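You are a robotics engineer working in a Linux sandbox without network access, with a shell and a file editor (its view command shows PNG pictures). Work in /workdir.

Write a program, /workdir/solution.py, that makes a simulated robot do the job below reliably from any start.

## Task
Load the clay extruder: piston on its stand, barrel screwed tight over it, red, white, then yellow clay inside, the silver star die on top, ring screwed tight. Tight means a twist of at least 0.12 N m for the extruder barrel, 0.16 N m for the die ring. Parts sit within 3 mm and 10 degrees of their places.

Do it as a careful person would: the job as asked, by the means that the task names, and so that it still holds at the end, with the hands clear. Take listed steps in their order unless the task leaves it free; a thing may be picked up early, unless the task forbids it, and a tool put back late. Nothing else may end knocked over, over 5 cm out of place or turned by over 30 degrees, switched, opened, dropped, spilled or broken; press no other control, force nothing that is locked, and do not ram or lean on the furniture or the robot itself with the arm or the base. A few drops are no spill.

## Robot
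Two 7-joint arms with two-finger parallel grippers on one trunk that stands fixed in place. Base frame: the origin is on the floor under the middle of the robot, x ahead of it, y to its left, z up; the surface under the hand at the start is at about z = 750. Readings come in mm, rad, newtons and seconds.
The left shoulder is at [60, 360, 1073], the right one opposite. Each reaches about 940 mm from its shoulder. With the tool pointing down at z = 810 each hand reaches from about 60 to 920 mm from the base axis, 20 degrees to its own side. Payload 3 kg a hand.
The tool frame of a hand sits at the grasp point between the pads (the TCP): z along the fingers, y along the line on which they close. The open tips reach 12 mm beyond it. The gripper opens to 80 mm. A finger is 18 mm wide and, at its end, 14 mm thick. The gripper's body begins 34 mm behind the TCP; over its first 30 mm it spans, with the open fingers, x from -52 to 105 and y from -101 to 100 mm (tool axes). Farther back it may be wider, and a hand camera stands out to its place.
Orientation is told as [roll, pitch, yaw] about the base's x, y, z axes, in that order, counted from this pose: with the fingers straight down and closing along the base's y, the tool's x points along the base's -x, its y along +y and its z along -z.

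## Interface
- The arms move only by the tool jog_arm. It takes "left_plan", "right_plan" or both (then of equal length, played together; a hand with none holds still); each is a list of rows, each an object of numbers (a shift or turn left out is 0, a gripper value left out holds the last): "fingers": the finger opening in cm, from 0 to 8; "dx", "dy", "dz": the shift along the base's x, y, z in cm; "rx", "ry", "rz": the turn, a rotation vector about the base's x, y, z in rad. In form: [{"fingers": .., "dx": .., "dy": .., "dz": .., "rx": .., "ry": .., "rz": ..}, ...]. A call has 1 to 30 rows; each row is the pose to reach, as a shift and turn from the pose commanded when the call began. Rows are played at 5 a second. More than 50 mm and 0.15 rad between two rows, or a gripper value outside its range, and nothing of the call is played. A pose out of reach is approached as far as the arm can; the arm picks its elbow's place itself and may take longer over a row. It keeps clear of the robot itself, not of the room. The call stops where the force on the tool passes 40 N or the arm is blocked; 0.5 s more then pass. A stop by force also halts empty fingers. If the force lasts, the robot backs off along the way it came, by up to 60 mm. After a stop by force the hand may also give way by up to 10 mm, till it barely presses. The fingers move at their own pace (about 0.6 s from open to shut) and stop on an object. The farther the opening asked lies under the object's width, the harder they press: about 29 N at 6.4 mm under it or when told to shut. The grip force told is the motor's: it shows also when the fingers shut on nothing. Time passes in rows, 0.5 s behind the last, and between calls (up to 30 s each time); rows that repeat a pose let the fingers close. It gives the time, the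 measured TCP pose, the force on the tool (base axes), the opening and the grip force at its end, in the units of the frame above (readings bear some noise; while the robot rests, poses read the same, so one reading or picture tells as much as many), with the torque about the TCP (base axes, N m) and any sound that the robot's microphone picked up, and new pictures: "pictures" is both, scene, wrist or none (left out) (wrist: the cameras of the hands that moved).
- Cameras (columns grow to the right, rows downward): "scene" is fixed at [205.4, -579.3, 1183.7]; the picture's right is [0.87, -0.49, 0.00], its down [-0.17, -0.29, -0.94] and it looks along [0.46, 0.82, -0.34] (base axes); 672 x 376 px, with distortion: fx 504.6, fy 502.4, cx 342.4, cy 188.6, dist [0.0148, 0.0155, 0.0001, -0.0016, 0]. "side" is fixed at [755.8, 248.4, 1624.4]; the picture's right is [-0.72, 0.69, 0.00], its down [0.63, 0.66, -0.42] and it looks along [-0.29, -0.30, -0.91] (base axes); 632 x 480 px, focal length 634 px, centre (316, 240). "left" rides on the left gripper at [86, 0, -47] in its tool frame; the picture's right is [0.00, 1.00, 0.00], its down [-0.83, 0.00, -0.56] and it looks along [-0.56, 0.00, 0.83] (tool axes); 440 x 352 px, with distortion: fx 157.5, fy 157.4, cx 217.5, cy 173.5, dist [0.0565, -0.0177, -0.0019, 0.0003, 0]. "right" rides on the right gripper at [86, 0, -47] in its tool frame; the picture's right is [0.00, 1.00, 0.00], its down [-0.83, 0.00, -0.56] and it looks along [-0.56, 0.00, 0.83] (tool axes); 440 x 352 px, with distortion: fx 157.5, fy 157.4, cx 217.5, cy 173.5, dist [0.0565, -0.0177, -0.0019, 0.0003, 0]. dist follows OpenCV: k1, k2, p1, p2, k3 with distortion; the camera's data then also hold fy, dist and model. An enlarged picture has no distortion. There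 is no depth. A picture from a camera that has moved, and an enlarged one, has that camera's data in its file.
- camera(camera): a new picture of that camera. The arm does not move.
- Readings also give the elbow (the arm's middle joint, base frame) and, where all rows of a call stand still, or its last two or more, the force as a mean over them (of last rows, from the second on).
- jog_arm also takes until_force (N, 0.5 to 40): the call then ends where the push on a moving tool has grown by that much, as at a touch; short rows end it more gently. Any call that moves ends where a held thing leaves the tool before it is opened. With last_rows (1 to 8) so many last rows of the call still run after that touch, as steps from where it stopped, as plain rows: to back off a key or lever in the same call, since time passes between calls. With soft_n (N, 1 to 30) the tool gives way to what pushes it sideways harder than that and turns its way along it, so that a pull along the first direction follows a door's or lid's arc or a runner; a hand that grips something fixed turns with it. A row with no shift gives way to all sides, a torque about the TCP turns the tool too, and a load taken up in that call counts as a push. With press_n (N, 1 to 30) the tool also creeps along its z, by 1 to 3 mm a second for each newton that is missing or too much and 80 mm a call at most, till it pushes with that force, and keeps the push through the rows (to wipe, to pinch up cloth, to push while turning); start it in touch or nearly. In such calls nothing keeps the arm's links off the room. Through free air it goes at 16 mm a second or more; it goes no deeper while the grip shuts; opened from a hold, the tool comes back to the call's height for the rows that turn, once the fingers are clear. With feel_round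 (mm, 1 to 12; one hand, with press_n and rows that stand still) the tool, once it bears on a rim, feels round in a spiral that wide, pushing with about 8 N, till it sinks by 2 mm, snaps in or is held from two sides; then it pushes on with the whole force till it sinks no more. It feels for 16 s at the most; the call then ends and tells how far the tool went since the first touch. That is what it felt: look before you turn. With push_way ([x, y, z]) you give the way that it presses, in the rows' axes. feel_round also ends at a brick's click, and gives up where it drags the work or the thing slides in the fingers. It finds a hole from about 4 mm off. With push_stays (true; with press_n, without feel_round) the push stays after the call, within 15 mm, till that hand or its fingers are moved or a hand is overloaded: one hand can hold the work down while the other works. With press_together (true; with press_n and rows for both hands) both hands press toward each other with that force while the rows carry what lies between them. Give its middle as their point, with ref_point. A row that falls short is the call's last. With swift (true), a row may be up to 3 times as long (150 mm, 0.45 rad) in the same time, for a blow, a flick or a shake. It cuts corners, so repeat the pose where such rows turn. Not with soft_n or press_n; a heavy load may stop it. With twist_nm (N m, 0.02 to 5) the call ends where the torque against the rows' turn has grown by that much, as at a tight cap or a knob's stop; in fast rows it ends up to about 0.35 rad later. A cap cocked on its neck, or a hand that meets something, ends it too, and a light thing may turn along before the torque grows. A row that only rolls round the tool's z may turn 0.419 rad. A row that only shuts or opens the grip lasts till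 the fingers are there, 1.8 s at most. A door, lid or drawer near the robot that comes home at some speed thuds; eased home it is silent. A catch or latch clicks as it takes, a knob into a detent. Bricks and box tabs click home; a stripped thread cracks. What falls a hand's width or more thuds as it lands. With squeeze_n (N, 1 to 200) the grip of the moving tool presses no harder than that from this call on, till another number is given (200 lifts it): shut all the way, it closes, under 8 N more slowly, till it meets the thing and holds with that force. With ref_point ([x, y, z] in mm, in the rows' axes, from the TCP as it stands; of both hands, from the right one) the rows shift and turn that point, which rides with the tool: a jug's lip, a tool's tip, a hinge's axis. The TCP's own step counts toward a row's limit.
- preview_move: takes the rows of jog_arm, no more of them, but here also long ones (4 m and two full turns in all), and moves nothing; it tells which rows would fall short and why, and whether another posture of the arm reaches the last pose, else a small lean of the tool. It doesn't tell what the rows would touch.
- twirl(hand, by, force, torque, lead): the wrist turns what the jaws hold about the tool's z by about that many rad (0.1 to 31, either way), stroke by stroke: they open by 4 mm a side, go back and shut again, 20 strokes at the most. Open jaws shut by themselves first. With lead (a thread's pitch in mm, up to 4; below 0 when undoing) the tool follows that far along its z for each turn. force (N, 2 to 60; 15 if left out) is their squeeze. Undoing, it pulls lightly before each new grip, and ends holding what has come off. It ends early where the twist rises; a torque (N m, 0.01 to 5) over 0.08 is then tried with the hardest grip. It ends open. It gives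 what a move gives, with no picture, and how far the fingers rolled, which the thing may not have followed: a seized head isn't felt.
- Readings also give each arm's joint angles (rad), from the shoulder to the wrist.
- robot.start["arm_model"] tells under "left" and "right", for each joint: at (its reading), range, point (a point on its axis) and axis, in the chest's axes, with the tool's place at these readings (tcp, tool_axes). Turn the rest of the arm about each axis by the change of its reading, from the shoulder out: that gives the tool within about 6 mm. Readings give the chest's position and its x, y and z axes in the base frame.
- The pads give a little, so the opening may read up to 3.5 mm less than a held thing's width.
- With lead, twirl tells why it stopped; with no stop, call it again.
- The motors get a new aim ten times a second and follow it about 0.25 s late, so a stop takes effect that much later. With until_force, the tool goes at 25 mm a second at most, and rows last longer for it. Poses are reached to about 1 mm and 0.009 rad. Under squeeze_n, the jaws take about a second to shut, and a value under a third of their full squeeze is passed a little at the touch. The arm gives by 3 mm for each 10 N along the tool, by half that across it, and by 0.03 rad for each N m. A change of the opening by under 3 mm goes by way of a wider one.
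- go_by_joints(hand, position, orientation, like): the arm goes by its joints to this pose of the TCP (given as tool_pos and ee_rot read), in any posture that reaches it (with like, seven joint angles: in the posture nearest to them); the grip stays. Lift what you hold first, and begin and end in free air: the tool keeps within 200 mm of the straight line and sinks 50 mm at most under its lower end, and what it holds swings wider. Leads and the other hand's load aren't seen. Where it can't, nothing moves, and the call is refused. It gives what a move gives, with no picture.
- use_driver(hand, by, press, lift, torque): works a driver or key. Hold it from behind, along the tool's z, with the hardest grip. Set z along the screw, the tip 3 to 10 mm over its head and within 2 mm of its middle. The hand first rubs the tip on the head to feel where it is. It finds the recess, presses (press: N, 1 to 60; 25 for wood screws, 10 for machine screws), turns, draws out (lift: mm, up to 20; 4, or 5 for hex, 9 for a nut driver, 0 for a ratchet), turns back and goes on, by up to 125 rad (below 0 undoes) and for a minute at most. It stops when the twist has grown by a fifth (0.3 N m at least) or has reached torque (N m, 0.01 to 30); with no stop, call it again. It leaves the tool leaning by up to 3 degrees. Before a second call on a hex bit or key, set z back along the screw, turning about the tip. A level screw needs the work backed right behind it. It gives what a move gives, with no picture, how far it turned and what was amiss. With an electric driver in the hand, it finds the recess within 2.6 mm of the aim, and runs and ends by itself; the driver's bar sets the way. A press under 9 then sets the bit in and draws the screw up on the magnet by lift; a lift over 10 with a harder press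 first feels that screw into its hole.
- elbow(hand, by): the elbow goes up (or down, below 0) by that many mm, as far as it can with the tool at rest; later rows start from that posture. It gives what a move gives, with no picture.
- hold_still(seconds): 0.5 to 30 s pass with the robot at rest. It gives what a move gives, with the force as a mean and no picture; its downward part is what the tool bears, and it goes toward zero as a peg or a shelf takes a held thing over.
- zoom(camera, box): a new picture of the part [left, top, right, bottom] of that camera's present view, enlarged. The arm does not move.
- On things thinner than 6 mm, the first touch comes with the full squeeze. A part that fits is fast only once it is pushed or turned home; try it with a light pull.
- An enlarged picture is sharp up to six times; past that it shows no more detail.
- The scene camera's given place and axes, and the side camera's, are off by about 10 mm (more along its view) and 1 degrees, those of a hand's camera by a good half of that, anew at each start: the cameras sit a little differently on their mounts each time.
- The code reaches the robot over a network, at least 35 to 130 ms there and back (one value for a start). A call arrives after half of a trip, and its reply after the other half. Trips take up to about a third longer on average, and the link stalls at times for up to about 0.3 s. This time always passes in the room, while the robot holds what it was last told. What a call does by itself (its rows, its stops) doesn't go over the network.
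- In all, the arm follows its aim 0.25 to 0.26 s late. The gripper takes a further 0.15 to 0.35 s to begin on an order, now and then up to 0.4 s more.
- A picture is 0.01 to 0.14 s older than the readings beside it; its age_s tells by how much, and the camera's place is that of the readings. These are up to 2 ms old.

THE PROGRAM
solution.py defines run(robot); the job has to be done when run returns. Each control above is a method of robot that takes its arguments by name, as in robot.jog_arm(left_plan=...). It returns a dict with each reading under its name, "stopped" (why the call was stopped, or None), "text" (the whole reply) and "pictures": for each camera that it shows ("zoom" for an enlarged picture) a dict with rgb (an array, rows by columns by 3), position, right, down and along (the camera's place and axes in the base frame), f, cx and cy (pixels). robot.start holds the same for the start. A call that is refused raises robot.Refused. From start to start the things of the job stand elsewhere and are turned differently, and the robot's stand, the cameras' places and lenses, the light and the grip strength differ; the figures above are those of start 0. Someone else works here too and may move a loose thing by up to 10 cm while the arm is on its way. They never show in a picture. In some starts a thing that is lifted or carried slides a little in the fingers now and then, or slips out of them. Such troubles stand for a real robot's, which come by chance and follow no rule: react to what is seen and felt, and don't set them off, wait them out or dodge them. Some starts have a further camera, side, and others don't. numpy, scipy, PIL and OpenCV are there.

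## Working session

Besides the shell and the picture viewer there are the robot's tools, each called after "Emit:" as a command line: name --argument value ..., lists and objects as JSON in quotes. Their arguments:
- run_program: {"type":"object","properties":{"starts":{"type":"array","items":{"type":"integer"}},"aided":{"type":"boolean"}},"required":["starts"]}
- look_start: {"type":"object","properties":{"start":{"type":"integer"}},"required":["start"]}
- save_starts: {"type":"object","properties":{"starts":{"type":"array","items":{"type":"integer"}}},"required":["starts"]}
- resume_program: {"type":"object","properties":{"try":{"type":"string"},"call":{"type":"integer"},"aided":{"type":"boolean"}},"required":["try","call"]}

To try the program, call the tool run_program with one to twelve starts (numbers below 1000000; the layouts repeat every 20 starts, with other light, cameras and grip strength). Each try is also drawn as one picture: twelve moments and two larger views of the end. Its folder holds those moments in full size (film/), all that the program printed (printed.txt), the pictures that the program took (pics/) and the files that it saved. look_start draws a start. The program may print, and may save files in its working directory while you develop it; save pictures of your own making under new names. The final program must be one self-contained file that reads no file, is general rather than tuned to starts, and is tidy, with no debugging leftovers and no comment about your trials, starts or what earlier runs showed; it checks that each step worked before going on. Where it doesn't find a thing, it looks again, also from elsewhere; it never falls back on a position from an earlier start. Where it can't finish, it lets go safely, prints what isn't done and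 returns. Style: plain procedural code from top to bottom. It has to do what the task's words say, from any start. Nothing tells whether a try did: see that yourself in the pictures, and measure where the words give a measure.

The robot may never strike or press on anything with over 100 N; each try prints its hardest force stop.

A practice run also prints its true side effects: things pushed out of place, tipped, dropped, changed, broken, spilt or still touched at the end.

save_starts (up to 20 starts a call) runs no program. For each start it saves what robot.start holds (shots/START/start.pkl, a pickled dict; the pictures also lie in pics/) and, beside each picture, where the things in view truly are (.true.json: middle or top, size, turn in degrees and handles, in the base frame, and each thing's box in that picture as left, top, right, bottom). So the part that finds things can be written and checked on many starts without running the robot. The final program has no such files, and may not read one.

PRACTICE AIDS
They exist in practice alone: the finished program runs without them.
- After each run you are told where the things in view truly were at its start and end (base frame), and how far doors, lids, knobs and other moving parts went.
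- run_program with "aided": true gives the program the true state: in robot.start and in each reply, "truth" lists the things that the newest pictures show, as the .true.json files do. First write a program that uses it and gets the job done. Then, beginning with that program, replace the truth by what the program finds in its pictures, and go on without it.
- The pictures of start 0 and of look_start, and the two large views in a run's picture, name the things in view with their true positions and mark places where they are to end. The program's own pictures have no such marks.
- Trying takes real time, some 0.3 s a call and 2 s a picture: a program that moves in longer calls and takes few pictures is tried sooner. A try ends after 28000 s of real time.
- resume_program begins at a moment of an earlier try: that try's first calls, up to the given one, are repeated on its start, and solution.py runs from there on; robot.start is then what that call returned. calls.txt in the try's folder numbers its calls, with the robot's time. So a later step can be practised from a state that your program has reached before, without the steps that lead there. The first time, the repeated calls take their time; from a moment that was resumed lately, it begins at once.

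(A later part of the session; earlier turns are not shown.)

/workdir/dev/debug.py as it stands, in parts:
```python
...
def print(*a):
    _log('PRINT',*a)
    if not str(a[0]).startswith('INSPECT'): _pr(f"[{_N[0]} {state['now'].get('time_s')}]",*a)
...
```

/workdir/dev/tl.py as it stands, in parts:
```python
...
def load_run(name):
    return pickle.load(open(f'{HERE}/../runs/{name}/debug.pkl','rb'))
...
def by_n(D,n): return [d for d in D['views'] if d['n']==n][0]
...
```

```bash
cd /workdir/dev; cat src/e_work.py
```

```text
# ---------------------------------------------------------------- picking up

def block(xs, ys, zs):
    """Points about 8 mm apart that fill a box."""
    steps = [np.linspace(low, high, int((high - low) / 8) + 2) for low, high in (xs, ys, zs)]
    return np.stack(np.meshgrid(*steps), -1).reshape(-1, 3)


def skin(shape, pose):
    """Points on a shape's walls."""
    rings = [circle(radius, height, 16) for radius, low, high in shape['walls']
             for height in np.linspace(low, high, int((high - low) / 10) + 2)]
    return pose[0] + np.vstack(rings) @ pose[1].T


def obstacles(name):
    """Points on the stand (plate, column, crank, extruder) and on all loose things but the named one."""
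    frame = [plate_edge(1, 5), plate_edge(1, 11), block((-40, 50), (-55, 55), (8, 11)),
             block((-12, 50), (-12, 12), (11, COLLAR_HEIGHT)), block((-39, -27), (-6, 6), (11, 46))]
    frame = under_stand() + Rot.from_euler('z', world['turn']).apply(np.vstack(frame))
    loose = [skin(THINGS[other], pose) for other, pose in world['loose'].items() if other != name]
    return np.vstack([frame, skin(*stand_body()), *loose])


def surroundings(name, spot):
    """The obstacles near a spot, with a layer for whatever lies behind and beside the parts' area."""
    low, high = world['area']
    layer = table_grid(spot, board_height() + 16, (160, 160))[::8, ::8].reshape(-1, 3)
    outside = (layer[:, 0] > high[0] + 40) | (layer[:, 1] < low[1] - 60) | (layer[:, 1] > high[1] + 60)
    points = np.vstack([obstacles(name), layer[outside & (np.linalg.norm(layer - spot, axis=1) > 60)]])
    reach = np.where(points[:, 2] > board_height() + 60, 400, 170)
    return points[np.linalg.norm((points - spot)[:, :2], axis=1) < reach]


def hand_boxes(hand, opening):
    """The hand as boxes in its tool frame: x, y and z from and to, and the gap that is comfortable."""
    half, side = opening / 2, SIDES[hand]
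    return np.array([
        (-9.5, 9.5, -half - 14, half + 14, -8, 12.5, 8),        # fingertips
        (-12, 12, -half - 27, half + 27, -34, -8, 8),           # fingers
        (-26, 26, -102, 102, -135, -34, 16),                    # body
        (-56, 0, -19, 19, -110, -40, 16),                       # box at the back
        (0, 114, -19, 19, -110, -44, 16),                       # camera
        (-45, 45, -20, 20, -200, -105, 16),                     # wrist
        (-37, 37, *sorted((-40 * side, 62 * side)), -200, -105, 16),
        (-30, 30, *sorted((0, 97 * side)), -200, -118, 16),
        (-90, 90, -90, 90, -360, -200, 16)])


def clearance(boxes, pose, points):
    """The least gap between a hand's boxes and the points, as a share of what is comfortable."""
    tool = attitude(pose).as_matrix() @ TOOL_DOWN
    local = ((points - pose['pos']) @ tool)[:, None]
    beyond = np.maximum(boxes[:, 0:6:2] - local, local - boxes[:, 1:6:2])
    gaps = np.linalg.norm(np.maximum(beyond, 0), axis=2) + np.minimum(beyond.max(2), 0)
    return (gaps / boxes[:, 6]).min(initial=1.0)


def hand_drop(hand, pitch):
    """How far under the TCP the hand's lowest corner is when it leans by this pitch."""
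    boxes = hand_boxes(hand, 0)
    return (np.max(-boxes[:, :2] * np.sin(pitch), 1) + boxes[:, 5] * np.cos(pitch)).max()


def is_upright(pose):
    return tilt_of(pose) < 0.08


def by_its_ends(pose, direction):
    return abs(pose[1][:, 2] @ direction) > 0.7


def width_along(part, pose, direction):
    """How wide the part is for fingers that close in this direction."""
    if is_upright(pose):
        return part['girth']
    return part['height'] if by_its_ends(pose, direction) else 2 * max(part['rims'])[0]


def righting(hand, part, hold):
    """How best to put a held part down: the hand's pitch, the TCP's height, and the quarter turns then left to do."""
    choices, toppling = [], np.arctan2(part['girth'], part['height'])
    for pitch in np.arange(-26, 27) * 0.05:
        tool = Rot.from_euler('y', pitch).as_matrix() @ TOOL_DOWN
        pose = tool @ hold[0], tool @ hold[1]
        hang, drop = -lowest_point(part, pose), hand_drop(hand, pitch)
        tilt = tilt_of(pose) if ON_HEAD in part['tilts'] else min(tilt_of(pose), np.pi - tilt_of(pose))
        askew, settled = min((abs(tilt - settled), settled) for settled in (0, *part['tilts']))
        may_topple = askew + 0.13 > (toppling if settled in (0, ON_HEAD) else ON_SIDE - toppling)
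        if drop < hang + 1 or pitch == 0:
            left = settled / ON_SIDE + askew + may_topple + 0.05 * abs(pitch)
            choices.append((left, pitch, max(hang + 0.5, drop + 3)))
    left, pitch, height = min(choices)
    return pitch, height, left


def drawn_in(pose, way):
    """A part's pose once fingers that meet it askew or off their middle have closed on it."""
    turn, pivot = Rot.from_euler('z', way['skew']).as_matrix(), on_axis(pose, way['waist'])
    shift = Rot.from_euler('z', way['yaw']).apply([0, way['shift'], 0])
    return pivot + shift + turn @ (pose[0] - pivot), turn @ pose[1]


def grasp_pose(hand, part, pose, way):
    """The hand's pose that has the part between the pads, with the hand clear of the ground."""
    grasp = dict(yaw=way['yaw'], lean=np.array([0, way['pitch'], 0]))
    if is_upright(pose):
        back = Rot.from_euler('z', way['yaw']).apply([way['back'], 0, 0])
        return dict(grasp, pos=on_axis(pose, part['grip'] + 5 * abs(way['pitch'])) + back)
    tool = attitude(grasp).as_matrix() @ TOOL_DOWN
    point, ground = on_axis(pose, way['waist']), lowest_point(part, pose)
    if by_its_ends(pose, tool[:, 1]):
        # Near the rim, since the middle may be hollow.
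        point = point - tool[:, 2] * (part['girth'] / 2 - 7)
    if np.linalg.norm((point - world['stand'])[:2]) < 20 and ground > world['stand'][2] - 10:
        ground = world['stand'][2] + assembly()['height']
    height = max(point[2], ground + hand_drop(hand, way['pitch']) + 2)
    return dict(grasp, pos=point + tool[:, 2] * (height - point[2]) / tool[2, 2])


def ways_to_take(hand, part, pose, cramped):
    """The ways in which the fingers can meet a part: squarely, or if it is cramped, askew and off their middle."""
    low, high = yaw_range(hand, pose[0])
    yaws, skews = np.arange(low, high, 0.1), [0]
    if np.sin(tilt_of(pose)) > 0.12:
        either_way = part['height'] < 20 and abs(tilt_of(pose) - ON_SIDE) < 0.15
        yaws = np.arctan2(pose[1][1, 2], pose[1][0, 2]) + np.pi * np.arange(-2, 2.1, 0.5 if either_way else 1)
        skews = np.linspace(-0.75, 0.75, 7) if cramped else [0]
    waists = part['waists'][:1 if is_upright(pose) else None]
    shifts = (-22, -12, 0, 12, 22) if cramped else [0]
    for yaw, skew, shift, pitch, waist in product(yaws, skews, shifts, (-0.42, -0.2, 0, 0.2, 0.4, 0.6), waists):
        way = dict(yaw=yaw + skew, skew=skew, shift=shift, pitch=pitch, waist=waist, back=13 * pitch * cramped)
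        way['width'] = width_along(part, pose, Rot.from_euler('z', yaw).apply([0, 1, 0]))
        way['span'] = min(way['width'] / np.cos(skew) + 22 * np.tan(abs(skew)),
                          np.hypot(2 * max(part['rims'])[0], part['height']))
        way['opening'] = way['span'] + 2 * abs(shift) + 10
        if low <= way['yaw'] <= high and way['opening'] <= 80:
            yield way


def count_inside(part, pose, points):
    x, y, z = ((points - pose[0]) @ pose[1]).T
    return np.sum((np.hypot(x, y) < max(part['rims'])[0] + 2) & (z > 1) & (z < part['height'] + 2))


def rate_grasp(hand, name, way, points):
    """The room that a way to take the part has to spare, less its ado; None if it lacks room or reach."""
    part, found = PARTS[name], world['loose'][name]
    pose = drawn_in(found, way)
    grasp, boxes = grasp_pose(hand, part, pose, way), hand_boxes(hand, way['opening'])
    room, effort = clearance(boxes, grasp, points), strain(hand, grasp)
    if room < 0.1 or effort > 4.5 or clearance(boxes[2:], grasp, skin(part, found)) < 0.1:
        return None
    effort += strain(hand, dict(pos=world['stand'], yaw=0, lean=np.zeros(3)))
    effort += from_shoulder(hand, pose[0])[0] / 1000 + 0.03 * abs(way['yaw'] - working_yaw(hand))
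    effort += 0.3 * sum(other == hand and abs(yaw - way['yaw']) < 0.5 for other, yaw in world['tried'])
    effort += abs(way['skew']) + abs(way['shift']) / 40
    effort += 3 * (count_inside(part, pose, points) > count_inside(part, found, points))
    if is_upright(pose):
        return room - effort - 2 * abs(way['pitch'])
    tool = attitude(grasp).as_matrix() @ TOOL_DOWN
    return room - effort - 1.5 * righting(hand, part, ((pose[0] - grasp['pos']) @ tool, tool.T @ pose[1]))[2]


def plan_grasp(name):
    """The best hand and way to take the part."""
    part, pose = PARTS[name], world['loose'][name]
    points = surroundings(name, on_axis(pose, part['height'] / 2))
    for cramped in (False, True):
        choices = [(rate_grasp(hand, name, way, points), hand, way)
                   for hand in SIDES for way in ways_to_take(hand, part, pose, cramped)]
        choices = [choice for choice in choices if choice[0] is not None]
        if choices:
            _, hand, way = max(choices, key=lambda choice: choice[0])
            world['tried'].append((hand, way['yaw']))
            return hand, way
    raise Setback(f'no hand can get at the {name}')


def check_neighbours(hand, name):
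    """From above the part: the things around it must still be where they were seen."""
    spot = world['loose'][name][0]
    view = look(hand, spot, 220)
    bodies = {other: (THINGS[other], pose) for other, pose in world['loose'].items()}
    for other, (shape, pose) in bodies.items():
        around = [stand_body()] + [body for key, body in bodies.items() if key != other]
        rim = on_axis(pose, shape['height']) + circle(15, 0, 8)
        in_sight = in_picture(view, project(view, rim)).all() and unhidden(rim, camera_of(view)[0], around).all()
        if other != name and in_sight and np.linalg.norm(pose[0] - spot) < 120:
            if recognise([view], shape, pose, (3, 0, 0), around)[0] < 0.15:
                raise Setback(f'the {other} has been moved')


def look_at(hand, part, pose):
    return look(hand, on_axis(pose, part['height'] / 2), max(1.25 * part['height'], 2 * part['girth'], 48))


def measure_closely(hand, name):
    """The pose of an upright part under the hand. It must not look more like another, or itself upside down."""
    part, before = PARTS[name], world['loose'][name]
    views = [look_at(hand, part, before)]
    score, pose = recognise(views, part, before, (10, 5, 0), [stand_body()])
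    rivals = [(THINGS[other], before) for other in look_alikes(name)]
    rivals += [(part, resting(part, before[0], ON_HEAD, 0))] * (ON_HEAD in part['tilts'])
    if score < max([0.45] + [recognise(views, *rival, (10, 0, 0), [stand_body()])[0] for rival in rivals]):
        raise Setback(f'the {name} is not as it was seen')
    return pose


def approach(hand, name, grasp, opening):
    """Bring the open hand close over the part, slowly where it is among taller things."""
    pose = world['loose'][name]
    make_room(hand)
    if elbow_has_strayed(hand):
        park(hand)
    close = max(pose[0][2], on_axis(pose, PARTS[name]['height'])[2], grasp['pos'][2] - 3) + 28
    high = max(safe_height(), board_height() + 150, close + 20)
    travel(hand, at_height(grasp['pos'], high), grasp['yaw'], grasp['lean'], fingers=opening)
    if len(world['tried']) < 3:
        check_neighbours(hand, name)
    tallest = board_height() + max(THINGS[other]['height'] for other in world['loose'])
    move(hand, dict(pos=at_height(grasp['pos'], max(close, tallest + 20))))
    if close < tallest + 20:
        move(hand, dict(pos=at_height(grasp['pos'], close)), step=5, until_force=6)


def check_holding(hand, width, widest=0):
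    opening = state['now'][hand + '_width']
    if not width - 4.5 < opening < max(width, widest) + 1.5:
        raise Setback(f'the fingers are {opening} mm apart')


def in_tool_frame(hand, pose):
    tcp, tool = measured(hand)
    return (pose[0] - tcp) @ tool, tool.T @ pose[1]


def in_base_frame(hand, pose):
    tcp, tool = measured(hand)
    return tcp + tool @ pose[0], tool @ pose[1]


def pick(name):
    """Take hold of the part. Returns the hand, and whether the part is held so that it can be fitted."""
    part, pose = PARTS[name], world['loose'][name]
    hand, way = plan_grasp(name)
    ready = is_upright(pose) and abs(way['pitch']) < 0.3
    world['opening'] = way['width'] + 10
    approach(hand, name, grasp_pose(hand, part, drawn_in(pose, way), way), way['opening'])
    if ready:
        pose = measure_closely(hand, name)
    gap = lowest_point(part, pose) - board_height()
    if abs(gap) < 2.5:
        pose = pose[0] - UP * gap, pose[1]
    pose = drawn_in(pose, way)
    pos = grasp_pose(hand, part, pose, way)['pos']
    if attempt(hand, dict(pos=at_height(pos, aims[hand]['pos'][2] - 8)), dict(pos=pos), step=5, until_force=6):
        # A part beside the board is taken as low as the board lets the fingers go.
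        if aims[hand]['pos'][2] > max(pos[2] + 6, board_height() + hand_drop(hand, way['pitch']) + 2):
            raise Setback(f'the fingers meet something on their way to the {name}')
        move(hand, dict(pos=aims[hand]['pos'] + UP))
    move(hand, fingers=0, rest=2, squeeze_n=part['squeeze'])
    check_holding(hand, way['width'], way['span'])
    if ready:
        pose, share = fit([look_at(hand, part, pose)], part, pose, (3, 0, 0), 2, [stand_body()])
        if share < 0.4:
            raise Setback(f'the {name} does not sit well between the fingers')
    world['held'], world['hold'] = name, in_tool_frame(hand, pose)
    return hand, ready


def let_go(hand):
    world['held'] = None
    move(hand, fingers=np.clip(state['now'][hand + '_width'] + 11, world['opening'], 80), rest=2)


def set_down(hand):
    """Put the held part on a free spot, as near to upright as the hand can lean there."""
    name = world['held']
    pitch, height, _ = righting(hand, PARTS[name], world['hold'])
    low, high = world['area']
    spots = table_grid((low + high) / 2, board_height() + height, (high - low) / 2 - 10)
    choices = []
    for spot in spots[::8, ::8].reshape(-1, 3):
        points = surroundings(name, spot)
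        gaps = np.linalg.norm((points - spot)[:, :2], axis=1)
        space, elbow_room = gaps.min(initial=100), gaps[points[:, 2] > board_height() + 40].min(initial=110)
        for yaw in np.arange(*yaw_range(hand, spot), 0.3) if space > 35 else ():
            pose = dict(pos=spot, yaw=yaw, lean=np.array([0, pitch, 0]))
            room = clearance(hand_boxes(hand, state['now'][hand + '_width'] + 11), pose, points)
            if room > 0.3:
                effort = strain(hand, pose) + from_shoulder(hand, spot)[0] / 1000
                choices.append((room + space / 100 + elbow_room / 50 - effort, pose))
    if not choices:
        raise Setback(f'there is no room to put the {name} down')
    pose = max(choices, key=lambda choice: choice[0])[1]
    travel(hand, pose['pos'] + 15 * UP, pose['yaw'], pose['lean'])
    attempt(hand, dict(pos=pose['pos']), step=3, until_force=4)
    let_go(hand)
    move(hand, dict(pos=at_height(pose['pos'], safe_height())), rest=0)


# ---------------------------------------------------------------- putting in place

def check_hold(hand, most, others=()):
    """Look at the held part and note a slide of up to most mm between the fingers. Returns its foot."""
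    part = PARTS[world['held']]
    check_holding(hand, part['girth'])
    pose = in_base_frame(hand, world['hold'])
    view = look_at(hand, part, pose)
    share = fit([view], part, pose, (0.15, 0.15, 0), 0, others)[1]
    slides = [fit([view], part, (pose[0] - UP * drop, pose[1]), (0.15, 2, 0), 0, others)
              for drop in np.arange(-6, most, 1.5)]
    slid, slid_share = max(slides, key=lambda slide: slide[1])
    if slid_share > share + 0.08:
        pose, share = slid, slid_share
        world['hold'] = in_tool_frame(hand, pose)
    if share < 0.3:
        raise Setback(f"the {world['held']} has turned between the fingers")
    return pose[0]


def holding_upright(foot, yaw):
    """The hand's pose that has the held part upright with its foot at this point."""
    axis = TOOL_DOWN @ world['hold'][1][:, 2]
    pose = dict(yaw=yaw, lean=np.cross(axis, UP) / np.sinc(np.arccos(min(axis[2], 1)) / np.pi))
    return dict(pose, pos=foot - attitude(pose).apply(TOOL_DOWN @ world['hold'][0]))


def locate_stand(hand):
    """Measure the stand's axis by its top, past the part that hangs over it. Returns whether it is there."""
    shape, pose = stand_body()
    held = [(PARTS[world['held']], in_base_frame(hand, world['hold']))]
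    view = look(hand, pose[0] + UP * (shape['height'] - 12), 60)
    pose, share = fit([view], shape, pose, (5, 0, 0), 8, held)
    if share > 0.45:
        world['stand'] = pose[0]
    return share > 0.45


def centre_over_stand(hand, height, yaw):
    """Bring the held part's foot onto the stand's axis at this height over the collar."""
    for nudge in range(4):
        foot = world['stand'] + UP * (height + 1.5 * (nudge % 2))
        move(hand, holding_upright(foot, yaw), step=10)
        miss = (in_base_frame(hand, world['hold'])[0] - foot) * [1, 1, 0]
        if np.linalg.norm(miss) < 0.55:
            return
        aims[hand]['pos'] = aims[hand]['pos'] + 0.6 * miss


def insert(hand, name):
    """Lower the held part onto or into the extruder; where it catches on a rim, look and aim again."""
    part, yaw, top = PARTS[name], working_yaw(hand), assembly()['height']
    for trial in range(4):
        make_room(hand)
        travel(hand, **holding_upright(world['stand'] + UP * (top + 20), yaw))
        check_hold(hand, 13)
        if not locate_stand(hand):
            find_stand()
            continue
        centre_over_stand(hand, top + 2, yaw)
        way = in_base_frame(hand, world['hold'])[0][2] - world['stand'][2] - part['rest']
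        stopped = attempt(hand, dict(pos=aims[hand]['pos'] - UP * way), step=1.0, until_force=4)
        check_holding(hand, part['girth'])
        if 'clay' in name and not stopped:
            return
        entered = in_base_frame(hand, world['hold'])[0][2] - world['stand'][2] < top - 1.2
        if 'clay' not in name or entered or trial > 1:
            attempt(hand, rest=8, press_n=5)
        foot = check_hold(hand, 5, [stand_body()])
        if foot[2] - world['stand'][2] < part['rest'] + part['slack']:
            world['stand'][:2] = foot[:2]
            return
        move(hand, dict(pos=aims[hand]['pos'] + UP * (world['stand'][2] + top + 20 - foot[2])), step=10)
    raise Setback(f'the {name} does not go in')


def turn_until(hand, yaw, roll, torque):
    """Turn the held part clockwise, pushing so that the stand stays put. Returns whether the torque stopped it."""
    stopped = attempt(hand, dict(yaw=yaw), roll=roll, rest=0, press_n=10, twist_nm=torque)
    if stopped and 'torque' not in stopped:
        raise Setback(stopped)
    return bool(stopped)


def screw(hand, name):
    """Run the part down its thread in quick strokes; once it is snug, tighten it slowly."""
    part = PARTS[name]
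    low, high = yaw_range(hand, world['stand'])
    centre = world['stand'] + UP * (part['seat'] + part['turning_grip'])
    if np.linalg.norm(aims[hand]['pos'] - centre) > 20:
        travel(hand, centre + 40 * UP, high, fingers=part['girth'] + 10)
    snug, margin = False, 0.14
    for _ in range(12):
        move(hand, dict(pos=centre, lean=np.zeros(3)), dict(yaw=high), step=10)
        move(hand, fingers=0, squeeze_n=200)
        check_holding(hand, part['girth'])
        if not snug:
            snug = turn_until(hand, low, 0.3, 0.08)
        elif turn_until(hand, high - 1.15, 0.04, part['twist'] + margin):
            let_go(hand)
            return
        else:
            snug, margin = False, 0.06
        let_go(hand)
    raise Setback(f'the {name} does not come tight')


def look_at_top(hand, name):
    """Two pictures of the extruder's top: from the side, and from straight above."""
    part, views = PARTS[name], []
    top = world['stand'] + UP * max(assembly()['height'], part['seat'] + part['height'])
    make_room(hand)
    for offset in ((0, 0, 42), (86, 0, 42)):
        travel(hand, *pose_for_view(hand, top, offset, -1.75), fingers=60)
        views.append(look(hand, top - UP * 5, 64))
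    return views


def height_over_seat(views, name):
    """How high over its seat the part stands, upright on the stand's axis; None if it doesn't."""
    part = PARTS[name]
    seat = world['stand'] + UP * part['seat']
    if 'clay' in name:
        pose, share = fit(views[1:], part, (seat, UPRIGHT), (2, 3, 0), 3)
        middle = project(views[1], on_axis(pose, part['height']) + circle(4, 0, 24))
        red, green, blue = np.median(sample(views[1]['smooth'], middle[None])[0], 0)
        inside = np.linalg.norm(np.subtract((red - green, green - blue), part['hue'])) < 0.3
        return 0.0 if inside and share > 0.5 and abs(pose[0][2] - seat[2]) < 7 else None
    pose, share = fit(views, part, (seat, UPRIGHT), (2, 4, 0.1), 7)
    if share * np.mean([colour_match(view, part, pose) for view in views]) < 0.4 or tilt_of(pose) > 0.08:
        return None
    return pose[0][2] - seat[2] if np.linalg.norm((pose[0] - seat)[:2]) < 5 else None


def confirm_seated(hand, name):
    views = look_at_top(hand, name)
    height = height_over_seat(views, name)
    if height is None or abs(height) > 1.8:
        raise Setback(f'the {name} is not on its seat')
    world['fitted'].append(name)
    world['stand'] = fit(views, *stand_body(), (3, 0, 0), 4)[0][0]


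# ---------------------------------------------------------------- the job

def empty_hands():
    """Put down what is carried, and let go of anything else."""
    for hand in SIDES:
        aim_as_measured(hand)
        gripping = state['now'][hand + '_finger_force'] > 2
        if gripping and world['held'] and state['now'][hand + '_width'] > 5:
            if elbow_has_strayed(hand):
                park(hand)
            set_down(hand)
        elif gripping:
            let_go(hand)
    world['held'] = None


def take_stock(name):
    """Find out afresh where the part is. Returns whether it already rests in its place on the stand."""
    part = PARTS[name]
    empty_hands()
    views = look_at_top(nearer_hand(world['stand']), name)
    height = height_over_seat(views, name)
    if height is not None and -1.8 < height < part['rest'] - part['seat'] + 1.8:
        return True
    perched = dict(part, tilts=[0.25, *part['tilts']])
    score, pose = examine(views, perched, world['stand'] + UP * (assembly()['height'] - 4))
    if score > 0.5:
        world['loose'][name] = pose
        return False
    if not confirm_stand(world['stand']):
        find_stand()
    search(name)
    return False


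def load(name):
    """Fit one part, trying again after setbacks; one that has fallen over or is hard to get at is put right first."""
    world['tried'] = []
    for trial in range(16):
        try:
            hand = nearer_hand(world['stand'])
            if not (trial and take_stock(name)):
                if name not in world['loose']:
                    search(name)
                hand, ready = pick(name)
                if not ready:
                    set_down(hand)
                    continue
                insert(hand, name)
                let_go(hand)
            world['loose'].pop(name, None)
            if 'twist' in PARTS[name]:
                screw(hand, name)
            confirm_seated(hand, name)
            return
        except Setback as reason:
            print(f'Setback with the {name}: {reason}')
    raise Setback(f'the {name} could not be fitted')


def begin(robot):
    state.update(robot=robot, now=dict(robot.start), arms=robot.start['arm_model'], lenses=robot.start['pictures'])
    state['wrist_sign'] = {hand: state['arms'][hand]['axis'][6][2] for hand in SIDES}
    world.update(stand=np.array([0, 0, TABLE_HEIGHT + BOARD_THICKNESS + COLLAR_HEIGHT]),
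                 loose={}, fitted=[], studied=[], held=None, opening=0)
    for hand in SIDES:
        mounts[hand] = CAMERA_AT, CAMERA_AXES
        aim_as_measured(hand)


def prepare():
    """Find the stand, measure both hand cameras against it and map the loose things."""
    for _ in range(3):
        try:
            find_stand()
            first, second = sorted(SIDES, key=lambda hand: abs(aims[hand]['pos'][1]))
            calibrate(first, 10)
            calibrate(second, 0)
            survey()
            for name in PARTS:
                if name not in world['loose']:
                    search(name)
            return
        except Setback as reason:
            print(f'Setback while looking round: {reason}')
    raise Setback('the stand and the parts could not all be found')


def withdraw():
    """Leave nothing in the hands and take them clear."""
    for _ in range(3):
        try:
            empty_hands()
            for hand in SIDES:
                park(hand)
            return
        except Setback as reason:
            print(f'Setback while withdrawing: {reason}')


def run(robot):
    begin(robot)
    try:
        prepare()
        for name in PARTS:
            load(name)
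        print('The extruder is loaded.')
    except Setback as reason:
        missing = ', '.join(name for name in PARTS if name not in world['fitted'])
        print(f'Not done: {missing} ({reason}).')
    withdraw()
```

```bash
cd /workdir/dev; cat tl.py debug.py z3.py; ls ../runs/038_start232 ../runs/038_start232/pics | head -30
```

```text
import pickle,sys,os,glob,time
import cv2,numpy as np
np.set_printoptions(precision=2,suppress=True,linewidth=190)
HERE=os.path.dirname(os.path.abspath(__file__))
for f in sorted(glob.glob(HERE+'/src/*.py')): exec(compile(open(f).read(),f,'exec'))
def nominal():
    for h in SIDES: mounts[h]=(CAMERA_AT.copy(),CAMERA_AXES.copy())
nominal()
def oldview(d):
    v=make_view(d['hand'],d['pic'],np.array(d['pos']),Rot.from_euler('xyz',d['rot']).as_matrix()@TOOL_DOWN); v['rgb']=d['pic']['rgb']; v['name']=d['name']; return v
def draw(v,items,k=2,text=None,crop=None):
    im=cv2.resize(v['rgb'][:,:,::-1],None,fx=k,fy=k,interpolation=cv2.INTER_CUBIC)
    for it in items:
        for u in outline(v,*it)[1]: cv2.circle(im,tuple(np.round(((u+.5)*k-.5)*16).astype(int)),12,(255,0,255),-1,cv2.LINE_AA,4)
    if text: cv2.putText(im,text,(3,15),0,0.5,(0,0,255),1)
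    return im
def sheet(ims,out,cols):
    ims=list(ims)
    H=max(i.shape[0] for i in ims);W=max(i.shape[1] for i in ims)
    ims=[np.pad(i,((0,H-i.shape[0]),(0,W-i.shape[1]),(0,0))) for i in ims]
    while len(ims)%cols: ims.append(ims[0]*0)
    cv2.imwrite(out,np.vstack([np.hstack(ims[i:i+cols]) for i in range(0,len(ims),cols)]))
def load_run(name):
    return pickle.load(open(f'{HERE}/../runs/{name}/debug.pkl','rb'))
def restore(d):
    import copy
    world.clear(); world.update(copy.deepcopy(d['world'])); mounts.update(copy.deepcopy(d['mounts']))
def rview(d):
    pic=dict(d['pic'],rgb=cv2.imdecode(d['png'],1))
    v=make_view(d['hand'],pic,d['tcp'],d['tool']); v['rgb']=pic['rgb']; v['n']=d['n']; return v
def by_n(D,n): return [d for d in D['views'] if d['n']==n][0]
def show(run,ns,out='/workdir/view/v.png',k=1,cols=3,fits=True):
    D=load_run(run); ims=[]
    for n in ns:
        d=by_n(D,n); restore(d); v=rview(d); items=[]
        if fits and d['fits']:
            seen=set()
            for w,shape,p,others,q,m in sorted(d['fits'],key=lambda f:-f[4]):
                key=shape['height']
                if key not in seen: seen.add(key); items.append((shape,p,others)); mounts.update(m)
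        ims.append(draw(v,items,k,f"{n} {d['where'][:40]}"))
    sheet(ims,out,cols)
def brief(truth):
    return '; '.join(f"{t['name'].split()[-1] if 'die' not in t['name'] else t['name']} {np.round(t['centre'],1).tolist()}" for t in truth or [] if any(k in t['name'] for k in('piston','slug','die','barrel','stand')))
if __name__=='__main__':
    show(sys.argv[1],[int(a) for a in sys.argv[2].split(',')],k=float(sys.argv[3]) if len(sys.argv)>3 else 1,cols=int(sys.argv[4]) if len(sys.argv)>4 else 3,fits=len(sys.argv)<6)


# ======== development only ========
import pickle as _pk, time as _time, copy as _copy, sys as _sys, traceback as _tb
np.set_printoptions(precision=2,suppress=True,linewidth=200)
_LOG=open('log.txt','w'); _VIEWS=[]; _SNAP={}; _N=[0]; _T0=_time.time(); _pr=print
def _log(*a): _pr(*a,file=_LOG); _LOG.flush()
def print(*a):
    _log('PRINT',*a)
    if not str(a[0]).startswith('INSPECT'): _pr(f"[{_N[0]} {state['now'].get('time_s')}]",*a)
def _where():
    f=_sys._getframe(2); names=[]
    while f:
        n=f.f_code.co_name
        if n not in('play','attempt','move','run','_run','<module>','_call','_look','_fit','<genexpr>','<listcomp>','load','fit_part','_wrapped') and f.f_globals is globals(): names.append(n)
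        f=f.f_back
    return '<'.join(names[:3])
_call0=call
def _call(name,**kw):
    r=_call0(name,**kw); _N[0]+=1
    if name=='jog_arm':
        h='left' if 'left_plan' in kw else 'right'; n=state['now']
        opts={k:v for k,v in kw.items() if not k.endswith('_plan')}
        heard=[l[:160] for l in r['text'].split('\n') if 'heard' in l or 'out of reach' in l]
        _log(_N[0],n['time_s'],_where(),h[0].upper(),len(kw[h+'_plan']),kw[h+'_plan'][0].get('fingers',''),opts or '','pos',n[h+'_tool_pos'],'rot',n[h+'_ee_rot'],'F',r.get(h+'_mean force',n[h+'_force']),'M',n[h+'_moment'],'w',n[h+'_width'],n[h+'_finger_force'],'j',np.round(n[h+'_joint angles'],1).tolist(),(r['stopped'] or '')[:110],*heard)
    elif name!='zoom': _log(_N[0],name,kw,r['text'][:300].replace('\n',' | '))
    return r
call=_call
_mv0=make_view
def make_view(hand,picture,tcp,tool):
    v=_mv0(hand,picture,tcp,tool); v['n']=_N[0]
    _VIEWS.append(dict(n=_N[0],hand=hand,tcp=tcp,tool=tool,where=_where(),png=cv2.imencode('.png',picture['rgb'])[1],pic={k:x for k,x in picture.items() if k!='rgb'},world=_copy.deepcopy(world),mounts=_copy.deepcopy(mounts),width=state['now'][hand+'_width'],truth=state['now'].get('truth'),fits=[]))
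    return v
_fit0=fit
def _fit(views,shape,pose,spread,search,others=(),calibrate=False):
    p,q=_fit0(views,shape,pose,spread,search,others,calibrate); w=_where()
    if 'identify' not in w and 'sight' not in w and 'examine' not in w:
        _log('     fit',[v['n'] for v in views],w,'at',p[0],'d',p[0]-pose[0],'tilt',np.degrees(p[1][:2,2]),'q',round(q,2))
        if calibrate: m=mounts[views[0]['hand']]; _log('     mount',m[0],Rot.from_matrix(CAMERA_AXES.T@m[1]).as_rotvec()*1000)
        for v in views:
            for d in _VIEWS:
                if d['n']==v['n']: d['fits'].append((w,shape,p,list(others),q,_copy.deepcopy(mounts)))
    return p,q
fit=_fit
_id0=identify
def identify(*a,**k):
    r=_id0(*a,**k); _log('     identify',{n:(p[0].round(1).tolist(),round(float(p[1][2,2]),2)) for n,p in r.items()}); return r
_ex0=examine
def examine(views,shape,spot,others=()):
    q,p=_ex0(views,shape,spot,others); _log('     examine',[v['n'] for v in views],'at',p[0],'axis',p[1][:,2],'q',round(q,2))
    for d in _VIEWS:
        if d['n'] in [v['n'] for v in views]: d['fits'].append(('examine',shape,p,list(others),q,_copy.deepcopy(mounts)))
    return q,p
_st0=study
def study(name,spot):
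    p=_st0(name,spot); _log('     STUDY',name,spot.round(0),'->',None if p is None else (on_axis(p,PARTS[name]['height']/2).round(1),p[1][:,2])); return p
_hs0=height_over_seat
def height_over_seat(views,name):
    r=_hs0(views,name); _log('     SEAT',name,r); return r
_load0=load
def load(name):
    _SNAP[name]=dict(n=_N[0],world=_copy.deepcopy(world),mounts=_copy.deepcopy(mounts),aims=_copy.deepcopy(aims),state={k:v for k,v in state.items() if k not in('robot','now')},now={k:v for k,v in state['now'].items() if k!='pictures'})
    _log('======',name,'call',_N[0],'wall',round(_time.time()-_T0)); return _load0(name)
_run0=run
def run(robot):
    try: _run0(robot)
    except Exception: _pr(_tb.format_exc()); _log(_tb.format_exc())
    finally:
        _log('wall',round(_time.time()-_T0)); _pk.dump(dict(views=_VIEWS,snap=_SNAP),open('debug.pkl','wb'))
_pg0=plan_grasp
def plan_grasp(name):
    t=_time.time(); h,w=_pg0(name); _log('     PLAN',name,h,{k:round(float(v),2) for k,v in w.items()},'tilt',round(float(tilt_of(world['loose'][name])),2),'cpu',round(_time.time()-t,1)); return h,w

_insert0=insert; _DROPPED=set(); _RNG=[None]; _ARM=[None]; _call1=call; _MISS=[0]; _search0=search; _plan1=plan_grasp
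class _GiveUp(Exception): pass
def call(name,**kw):
    if _ARM[0] and name=='jog_arm':
        hand,part=_ARM[0]; rows=kw.get(hand+'_plan')
        if rows and len(rows)>6:
            _ARM[0]=None; k=min(int(_RNG[0].integers(3,7)),len(rows)-3)
            rows[k]['fingers']=(PARTS[part]['girth']+8)/10; kw[hand+'_plan']=rows[:k+3]
            _call1(name,**kw)
            raise Setback(f"DROP row {k} at {np.round(measured(hand)[0]-world['stand']).tolist()}")
    return _call1(name,**kw)
def insert(hand,name):
    if _RNG[0] is None: _RNG[0]=np.random.default_rng(int(abs(state['robot'].start['left_tool_pos'][0])*10))
    if name not in _DROPPED:
        _DROPPED.add(name)
        if 'clay' not in name or _RNG[0].random()<0.1: _ARM[0]=hand,name
    return _insert0(hand,name)
def _counted(f):
    def g(name):
        try: return f(name)
        except Setback as e:
            _MISS[0]+=1
            if _MISS[0]>2: print('GIVE UP',e); raise SystemExit
            raise
    return g
search=_counted(_search0); plan_grasp=_counted(_plan1)
_run1=_run0
def _run0(robot):
    try: _run1(robot)
    except SystemExit: withdraw()
../runs/038_start232:
calls.txt
debug.pkl
film
film.png
log.txt
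pics
printed.txt
solution.py

../runs/038_start232/pics:
000_left.json
000_left.png
000_right.json
000_right.png
000_scene.json
000_scene.png
000_side.json
000_side.png
001_zoom.json
001_zoom.png
005_zoom.json
005_zoom.png
007_zoom.json
007_zoom.png
009_zoom.json
009_zoom.png
012_zoom.json
012_zoom.png
014_zoom.json
```

```bash
cd /workdir/dev; python3 tl.py 038_start232 265,267,269,297,299,301 1 3; grep -n "examine\|STUDY\|PRINT" ../runs/038_start232/log.txt | tail -40; python3 - <<'E'
from tl import *
D=load_run('038_start232')
d=by_n(D,265)
for t in d['truth'] or []:
    if 'die' in t['name']: print(t)
E
```

```text
585:     STUDY star die [752. -83. 758.] -> None
591:     examine [517, 519, 521] at [819.63  91.99 795.17] axis [-0.1  -0.98 -0.15] q 0.2
592:     STUDY star die [826.  61. 758.] -> None
597:     examine [524, 526, 528] at [ 809.88 -372.71  778.84] axis [-0.94  0.11 -0.33] q 0.26
598:     STUDY star die [ 806. -351.  758.] -> None
599:PRINT Setback with the star die: the star die is not to be seen
604:     examine [530, 532] at [702.91 -24.5  937.27] axis [-0.49 -0.83 -0.27] q 0.07
616:     examine [544, 546, 548] at [ 718.07 -101.58  804.36] axis [-0.01 -0.89 -0.46] q 0.36
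617:     STUDY star die [ 716. -116.  758.] -> None
622:     examine [551, 553, 555] at [773.61 185.56 791.62] axis [-0.94 -0.15 -0.3 ] q 0.22
623:     STUDY star die [757. 198. 758.] -> None
628:     examine [558, 560, 562] at [ 871.52 -200.11  747.5 ] axis [0.57 0.67 0.47] q 0.06
629:     STUDY star die [ 855. -206.  758.] -> None
634:     examine [565, 567, 569] at [810.66 249.53 756.6 ] axis [ 0.2   0.95 -0.24] q 0.27
635:     STUDY star die [825. 260. 758.] -> None
642:     examine [578, 580, 582] at [ 716.69 -109.48  757.76] axis [ 0.05  0.3  -0.95] q 0.36
643:     STUDY star die [ 716. -116.  758.] -> None
648:     examine [585, 587, 589] at [757.77  -8.17 749.84] axis [0.96 0.01 0.27] q 0.19
649:     STUDY star die [751.   0. 758.] -> None
653:     examine [591, 593, 595] at [784.53 248.82 760.35] axis [-0.9   0.1  -0.43] q 0.21
654:     STUDY star die [761. 264. 758.] -> None
659:     examine [598, 600, 602] at [ 785.19 -374.38  774.02] axis [ 0.04 -0.2  -0.98] q 0.25
660:     STUDY star die [ 773. -370.  758.] -> None
668:     examine [612, 614, 616] at [ 717.39 -113.24  762.46] axis [-0.04 -0.07 -1.  ] q 0.38
669:     STUDY star die [ 716. -116.  758.] -> None
673:     examine [618, 620, 622] at [ 841.75 -308.44  754.97] axis [ 0.95 -0.07  0.31] q 0.1
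674:     STUDY star die [ 837. -304.  758.] -> None
679:     examine [625, 627, 629] at [674.37  17.52 766.44] axis [-0.77 -0.46 -0.45] q 0.04
680:     STUDY star die [661.  18. 758.] -> None
685:     examine [632, 634, 636] at [ 706.22 -222.53  743.34] axis [-0.   -0.97 -0.25] q 0.2
686:     STUDY star die [ 713. -224.  758.] -> None
695:     examine [647, 649, 651] at [ 717.72 -101.33  803.86] axis [-0.   -0.88 -0.48] q 0.36
696:     STUDY star die [ 716. -116.  758.] -> None
701:     examine [654, 656, 658] at [839.94 355.27 759.44] axis [-0.85  0.38 -0.35] q 0.16
702:     STUDY star die [833. 352. 758.] -> None
706:     examine [660, 662, 664] at [851.57 334.71 785.72] axis [ 0.44 -0.84  0.33] q 0.1
707:     STUDY star die [847. 328. 758.] -> None
711:     examine [666, 668, 670] at [672.61 238.7  767.87] axis [ 0.22 -0.93  0.31] q 0.22
712:     STUDY star die [697. 234. 758.] -> None
713:PRINT GIVE UP the star die is not to be seen
{'name': 'star die', 'centre': [716.0, -113.0, 770.0], 'size': [26.0, 26.0, 22.0], 'yaw': 41.0, 'tilt': 114, 'foot_top_z': [750.0, 790.0]}
{'name': 'die ring', 'centre': [658.0, -132.0, 766.0], 'size': [36.0, 36.0, 14.0], 'yaw': 94.0, 'tilt': 0, 'foot_top_z': [759.0, 773.0]}
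{'name': 'square die', 'centre': [635.0, -198.0, 770.0], 'size': [26.0, 26.0, 22.0], 'yaw': -90.0, 'tilt': 0, 'foot_top_z': [759.0, 781.0]}
```

View /workdir/view/v.png

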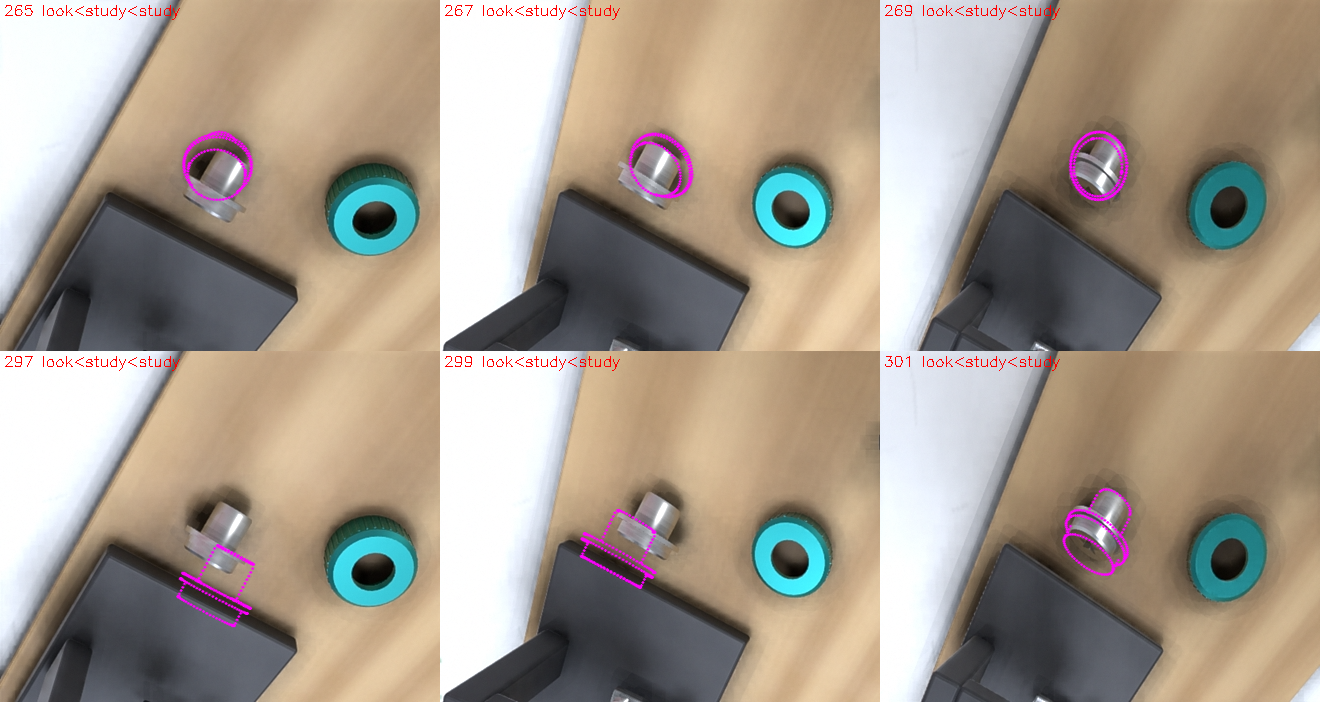

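```bash
cd /workdir/dev; grep -n "examine\|STUDY\|PRINT" ../runs/038_start230/log.txt | head -40
```

```text
60:PRINT Setback with the piston: DROP row 6 at [0.0, 1.0, 53.0]
65:     examine [43, 45] at [699.93  19.56 852.96] axis [ 0.05  0.09 -0.99] q 0.34
77:     examine [57, 59, 61] at [689.66 102.06 768.97] axis [0.05 1.   0.02] q 0.43
79:     STUDY piston [690. 108. 759.] -> None
84:     examine [64, 66, 68] at [603.59 -15.86 759.93] axis [ 0. -0.  1.] q 0.5
86:     STUDY piston [604. -16. 759.] -> None
94:     examine [78, 80, 82] at [689.73 102.18 769.8 ] axis [0.05 1.   0.02] q 0.42
96:     STUDY piston [690. 108. 759.] -> None
101:     examine [85, 87, 89] at [603.43 -15.72 759.68] axis [-0. -0.  1.] q 0.49
103:     STUDY piston [604. -16. 759.] -> None
110:     examine [98, 100, 102] at [689.79 101.74 769.3 ] axis [0.05 1.   0.02] q 0.43
112:     STUDY piston [690. 108. 759.] -> None
117:     examine [105, 107, 109] at [603.43 -15.56 759.19] axis [0. 0. 1.] q 0.51
119:     STUDY piston [604. -16. 759.] -> None
126:     examine [118, 120, 122] at [689.41 101.74 769.15] axis [0.05 1.   0.02] q 0.44
128:     STUDY piston [690. 108. 759.] -> None
133:     examine [125, 127, 129] at [603.49 -15.79 760.04] axis [0. 0. 1.] q 0.46
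135:     STUDY piston [604. -16. 759.] -> None
136:PRINT Setback with the piston: the piston is not to be seen
142:     examine [132, 134] at [700.14  19.74 852.9 ] axis [ 0.08  0.1  -0.99] q 0.34
154:     examine [146, 148, 150] at [689.71 102.01 769.2 ] axis [0.05 1.   0.03] q 0.44
156:     STUDY piston [690. 108. 759.] -> None
161:     examine [153, 155, 157] at [603.52 -15.89 760.27] axis [ 0. -0.  1.] q 0.49
163:     STUDY piston [604. -16. 759.] -> None
171:     examine [167, 169, 171] at [689.77 101.83 769.24] axis [0.05 1.   0.02] q 0.42
173:     STUDY piston [690. 108. 759.] -> None
178:     examine [174, 176, 178] at [603.76 -16.21 760.54] axis [-0.  0.  1.] q 0.47
180:     STUDY piston [604. -16. 759.] -> None
187:     examine [187, 189, 191] at [689.38 101.85 770.03] axis [0.05 1.   0.02] q 0.42
189:     STUDY piston [690. 108. 759.] -> None
194:     examine [194, 196, 198] at [603.51 -15.98 760.17] axis [0. 0. 1.] q 0.46
196:     STUDY piston [604. -16. 759.] -> None
203:     examine [207, 209, 211] at [689.37 101.77 769.43] axis [0.05 1.   0.02] q 0.43
205:     STUDY piston [690. 108. 759.] -> None
210:     examine [214, 216, 218] at [603.36 -15.71 759.76] axis [0. 0. 1.] q 0.51
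212:     STUDY piston [604. -16. 759.] -> None
213:PRINT Setback with the piston: the piston is not to be seen
219:     examine [221, 223] at [701.15  19.46 852.67] axis [-0.03  0.11 -0.99] q 0.23
231:     examine [235, 237, 239] at [689.76 101.91 769.41] axis [0.05 1.   0.02] q 0.44
233:     STUDY piston [690. 108. 759.] -> None
```

```bash
cd /workdir/dev; python3 tl.py 038_start230 57,59,61,78,80,82 1 3
```

```text
(no output)
```

View /workdir/view/v.png

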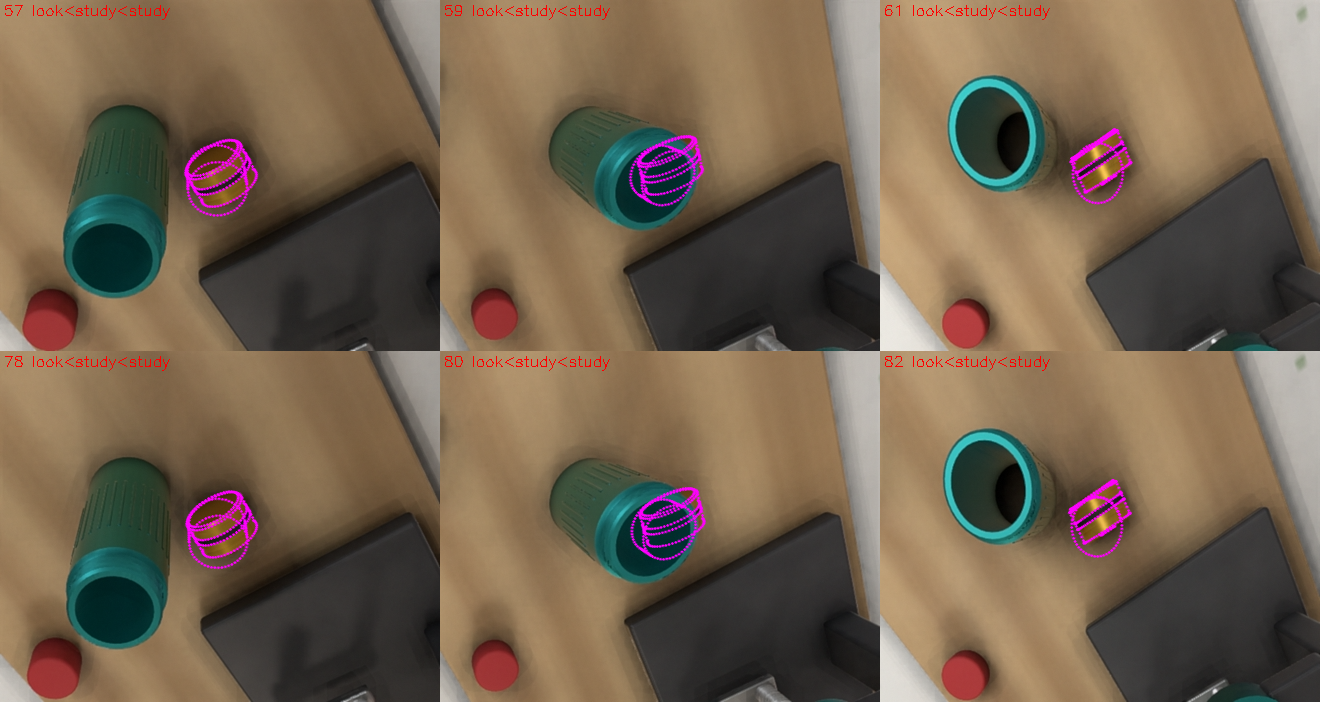

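```bash
cd /workdir/dev; cat ed.py; for t in 29 30 32; do echo "--- t$t"; head -40 t$t.py; done; ls ../runs | tail -40
```

```text
def sub(p,a,b,cnt=1):
    p='/workdir/dev/src/'+p; s=open(p).read(); assert a in s,(p,a); open(p,'w').write(s.replace(a,b) if cnt==0 else s.replace(a,b,cnt))
def between(p,a,b,new):
    p='/workdir/dev/src/'+p; s=open(p).read(); i=s.index(a); j=s.index(b,i) if b else len(s); open(p,'w').write(s[:i]+new+s[j:])
--- t29
from tl import *
import re
A=load_run('033_start200')['snap']['piston']['state']['arms']
def fk(hand,q):
    a=A[hand]; P=np.array(a['point']+[a['tcp']],float); X=np.array(a['axis'],float)
    for i in range(7):
        R=Rot.from_rotvec(X[i]*(q[i]-a['at'][i])).as_matrix(); P[i+1:]=P[i]+(P[i+1:]-P[i])@R.T; X[i+1:]=X[i+1:]@R.T
    return P+[0,0,1073]
if __name__=='__main__':
  rows=[]
  for f in sorted(glob.glob('/workdir/runs/02[5-9]*/log.txt')+glob.glob('/workdir/runs/03*/log.txt')):
    for l in open(f):
        m=re.match(r'(\d+) [\d.]+ (set_down\S*) ([LR]) .*until_force.* pos (\[.*?\]) rot (\[.*?\]).* j (\[.*?\])',l)
        if m:
            P=fk('left' if m[3]=='L' else 'right',eval(m[6])); rows.append((round(P[3][2]),P[3].round(0).tolist(),P[4].round(0).tolist(),f.split('/')[3][:13],m[1],m[3],m[4],m[5],m[6]))
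  print(len(rows))
  for r in sorted(rows)[:10]: print(*r[1:])
  print('lowest wrists'); 
  for r in sorted(rows,key=lambda r:r[2][2])[:5]: print(*r[1:])
--- t30
# colour score of lying dies in recorded views: flats against flanks
from tl import *
part=PARTS['star die']; flat={k:v for k,v in part.items() if k!='flanks'}
for run in sorted(os.listdir('../runs')):
    if run[:3] not in('023','024','025','026','027','028','029','030','033') or not os.path.exists(f'../runs/{run}/debug.pkl'): continue
    try: D=load_run(run)
    except Exception as e: continue
    rows=[]
    for d in D['views']:
        for f in d['fits']:
            if f[0]=='examine' and f[1]['height']==22 and abs(tilt_of(f[2])-ON_SIDE)<0.6 and f[4]>0.4:
                mounts.update(f[5]); v=rview(d)
                rows.append(f"{d['n']}:t{tilt_of(f[2]):.1f} z{lowest_point(part,f[2]):.0f} {colour_match(v,flat,f[2]):.2f}>{colour_match(v,part,f[2]):.2f}")
    if rows: print(run,' | '.join(rows[:9]))
--- t32
from tl import *
D=load_run('037_start225'); state.update(D['snap']['piston']['state']); name='ring'; part=PARTS[name]
d=[d for d in D['views'] if 'look_at_top<take_stock' in d['where']][-1]; restore(d); world['tried']=[]
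pose=world['loose'][name]; print(pose[0]-world['stand'],pose[1][:,2],world['turn'])
points=surroundings(name,on_axis(pose,7))
for pitch in (0.4,0.6,0.8,0.95):
  for back in (0,6,10):
    best=(-9,)
    for hand in SIDES:
        for yaw in np.arange(*yaw_range(hand,pose[0]),0.1):
            for shift in (-15,-8,0,8,15):
                way=dict(yaw=yaw,skew=0,shift=shift,pitch=pitch,waist=7)
                g=grasp_pose(hand,part,drawn_in(pose,way),way); g['pos']=g['pos']+Rot.from_euler('z',yaw).apply([back,0,0])
                best=max(best,(round(clearance(hand_boxes(hand,45.4+2*abs(shift)),g,points),2),hand,round(yaw,1),shift,round(strain(hand,g),1)))
    print(pitch,back,best)
032_start118
032_start119
033_start116
033_start200
033_start201
033_start202
033_start203
033_start204
033_start205
033_start206
034_start116
035_start207
035_start208
035_start209
035_start210
035_start211
036_start208
036_start209
036_start210
036_start212
036_start213
036_start214
037_start220
037_start221
037_start222
037_start223
037_start224
037_start225
037_start226
037_start227
038_start220
038_start226
038_start227
038_start228
038_start229
038_start230
038_start231
038_start232
038_start233
038_start234
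```

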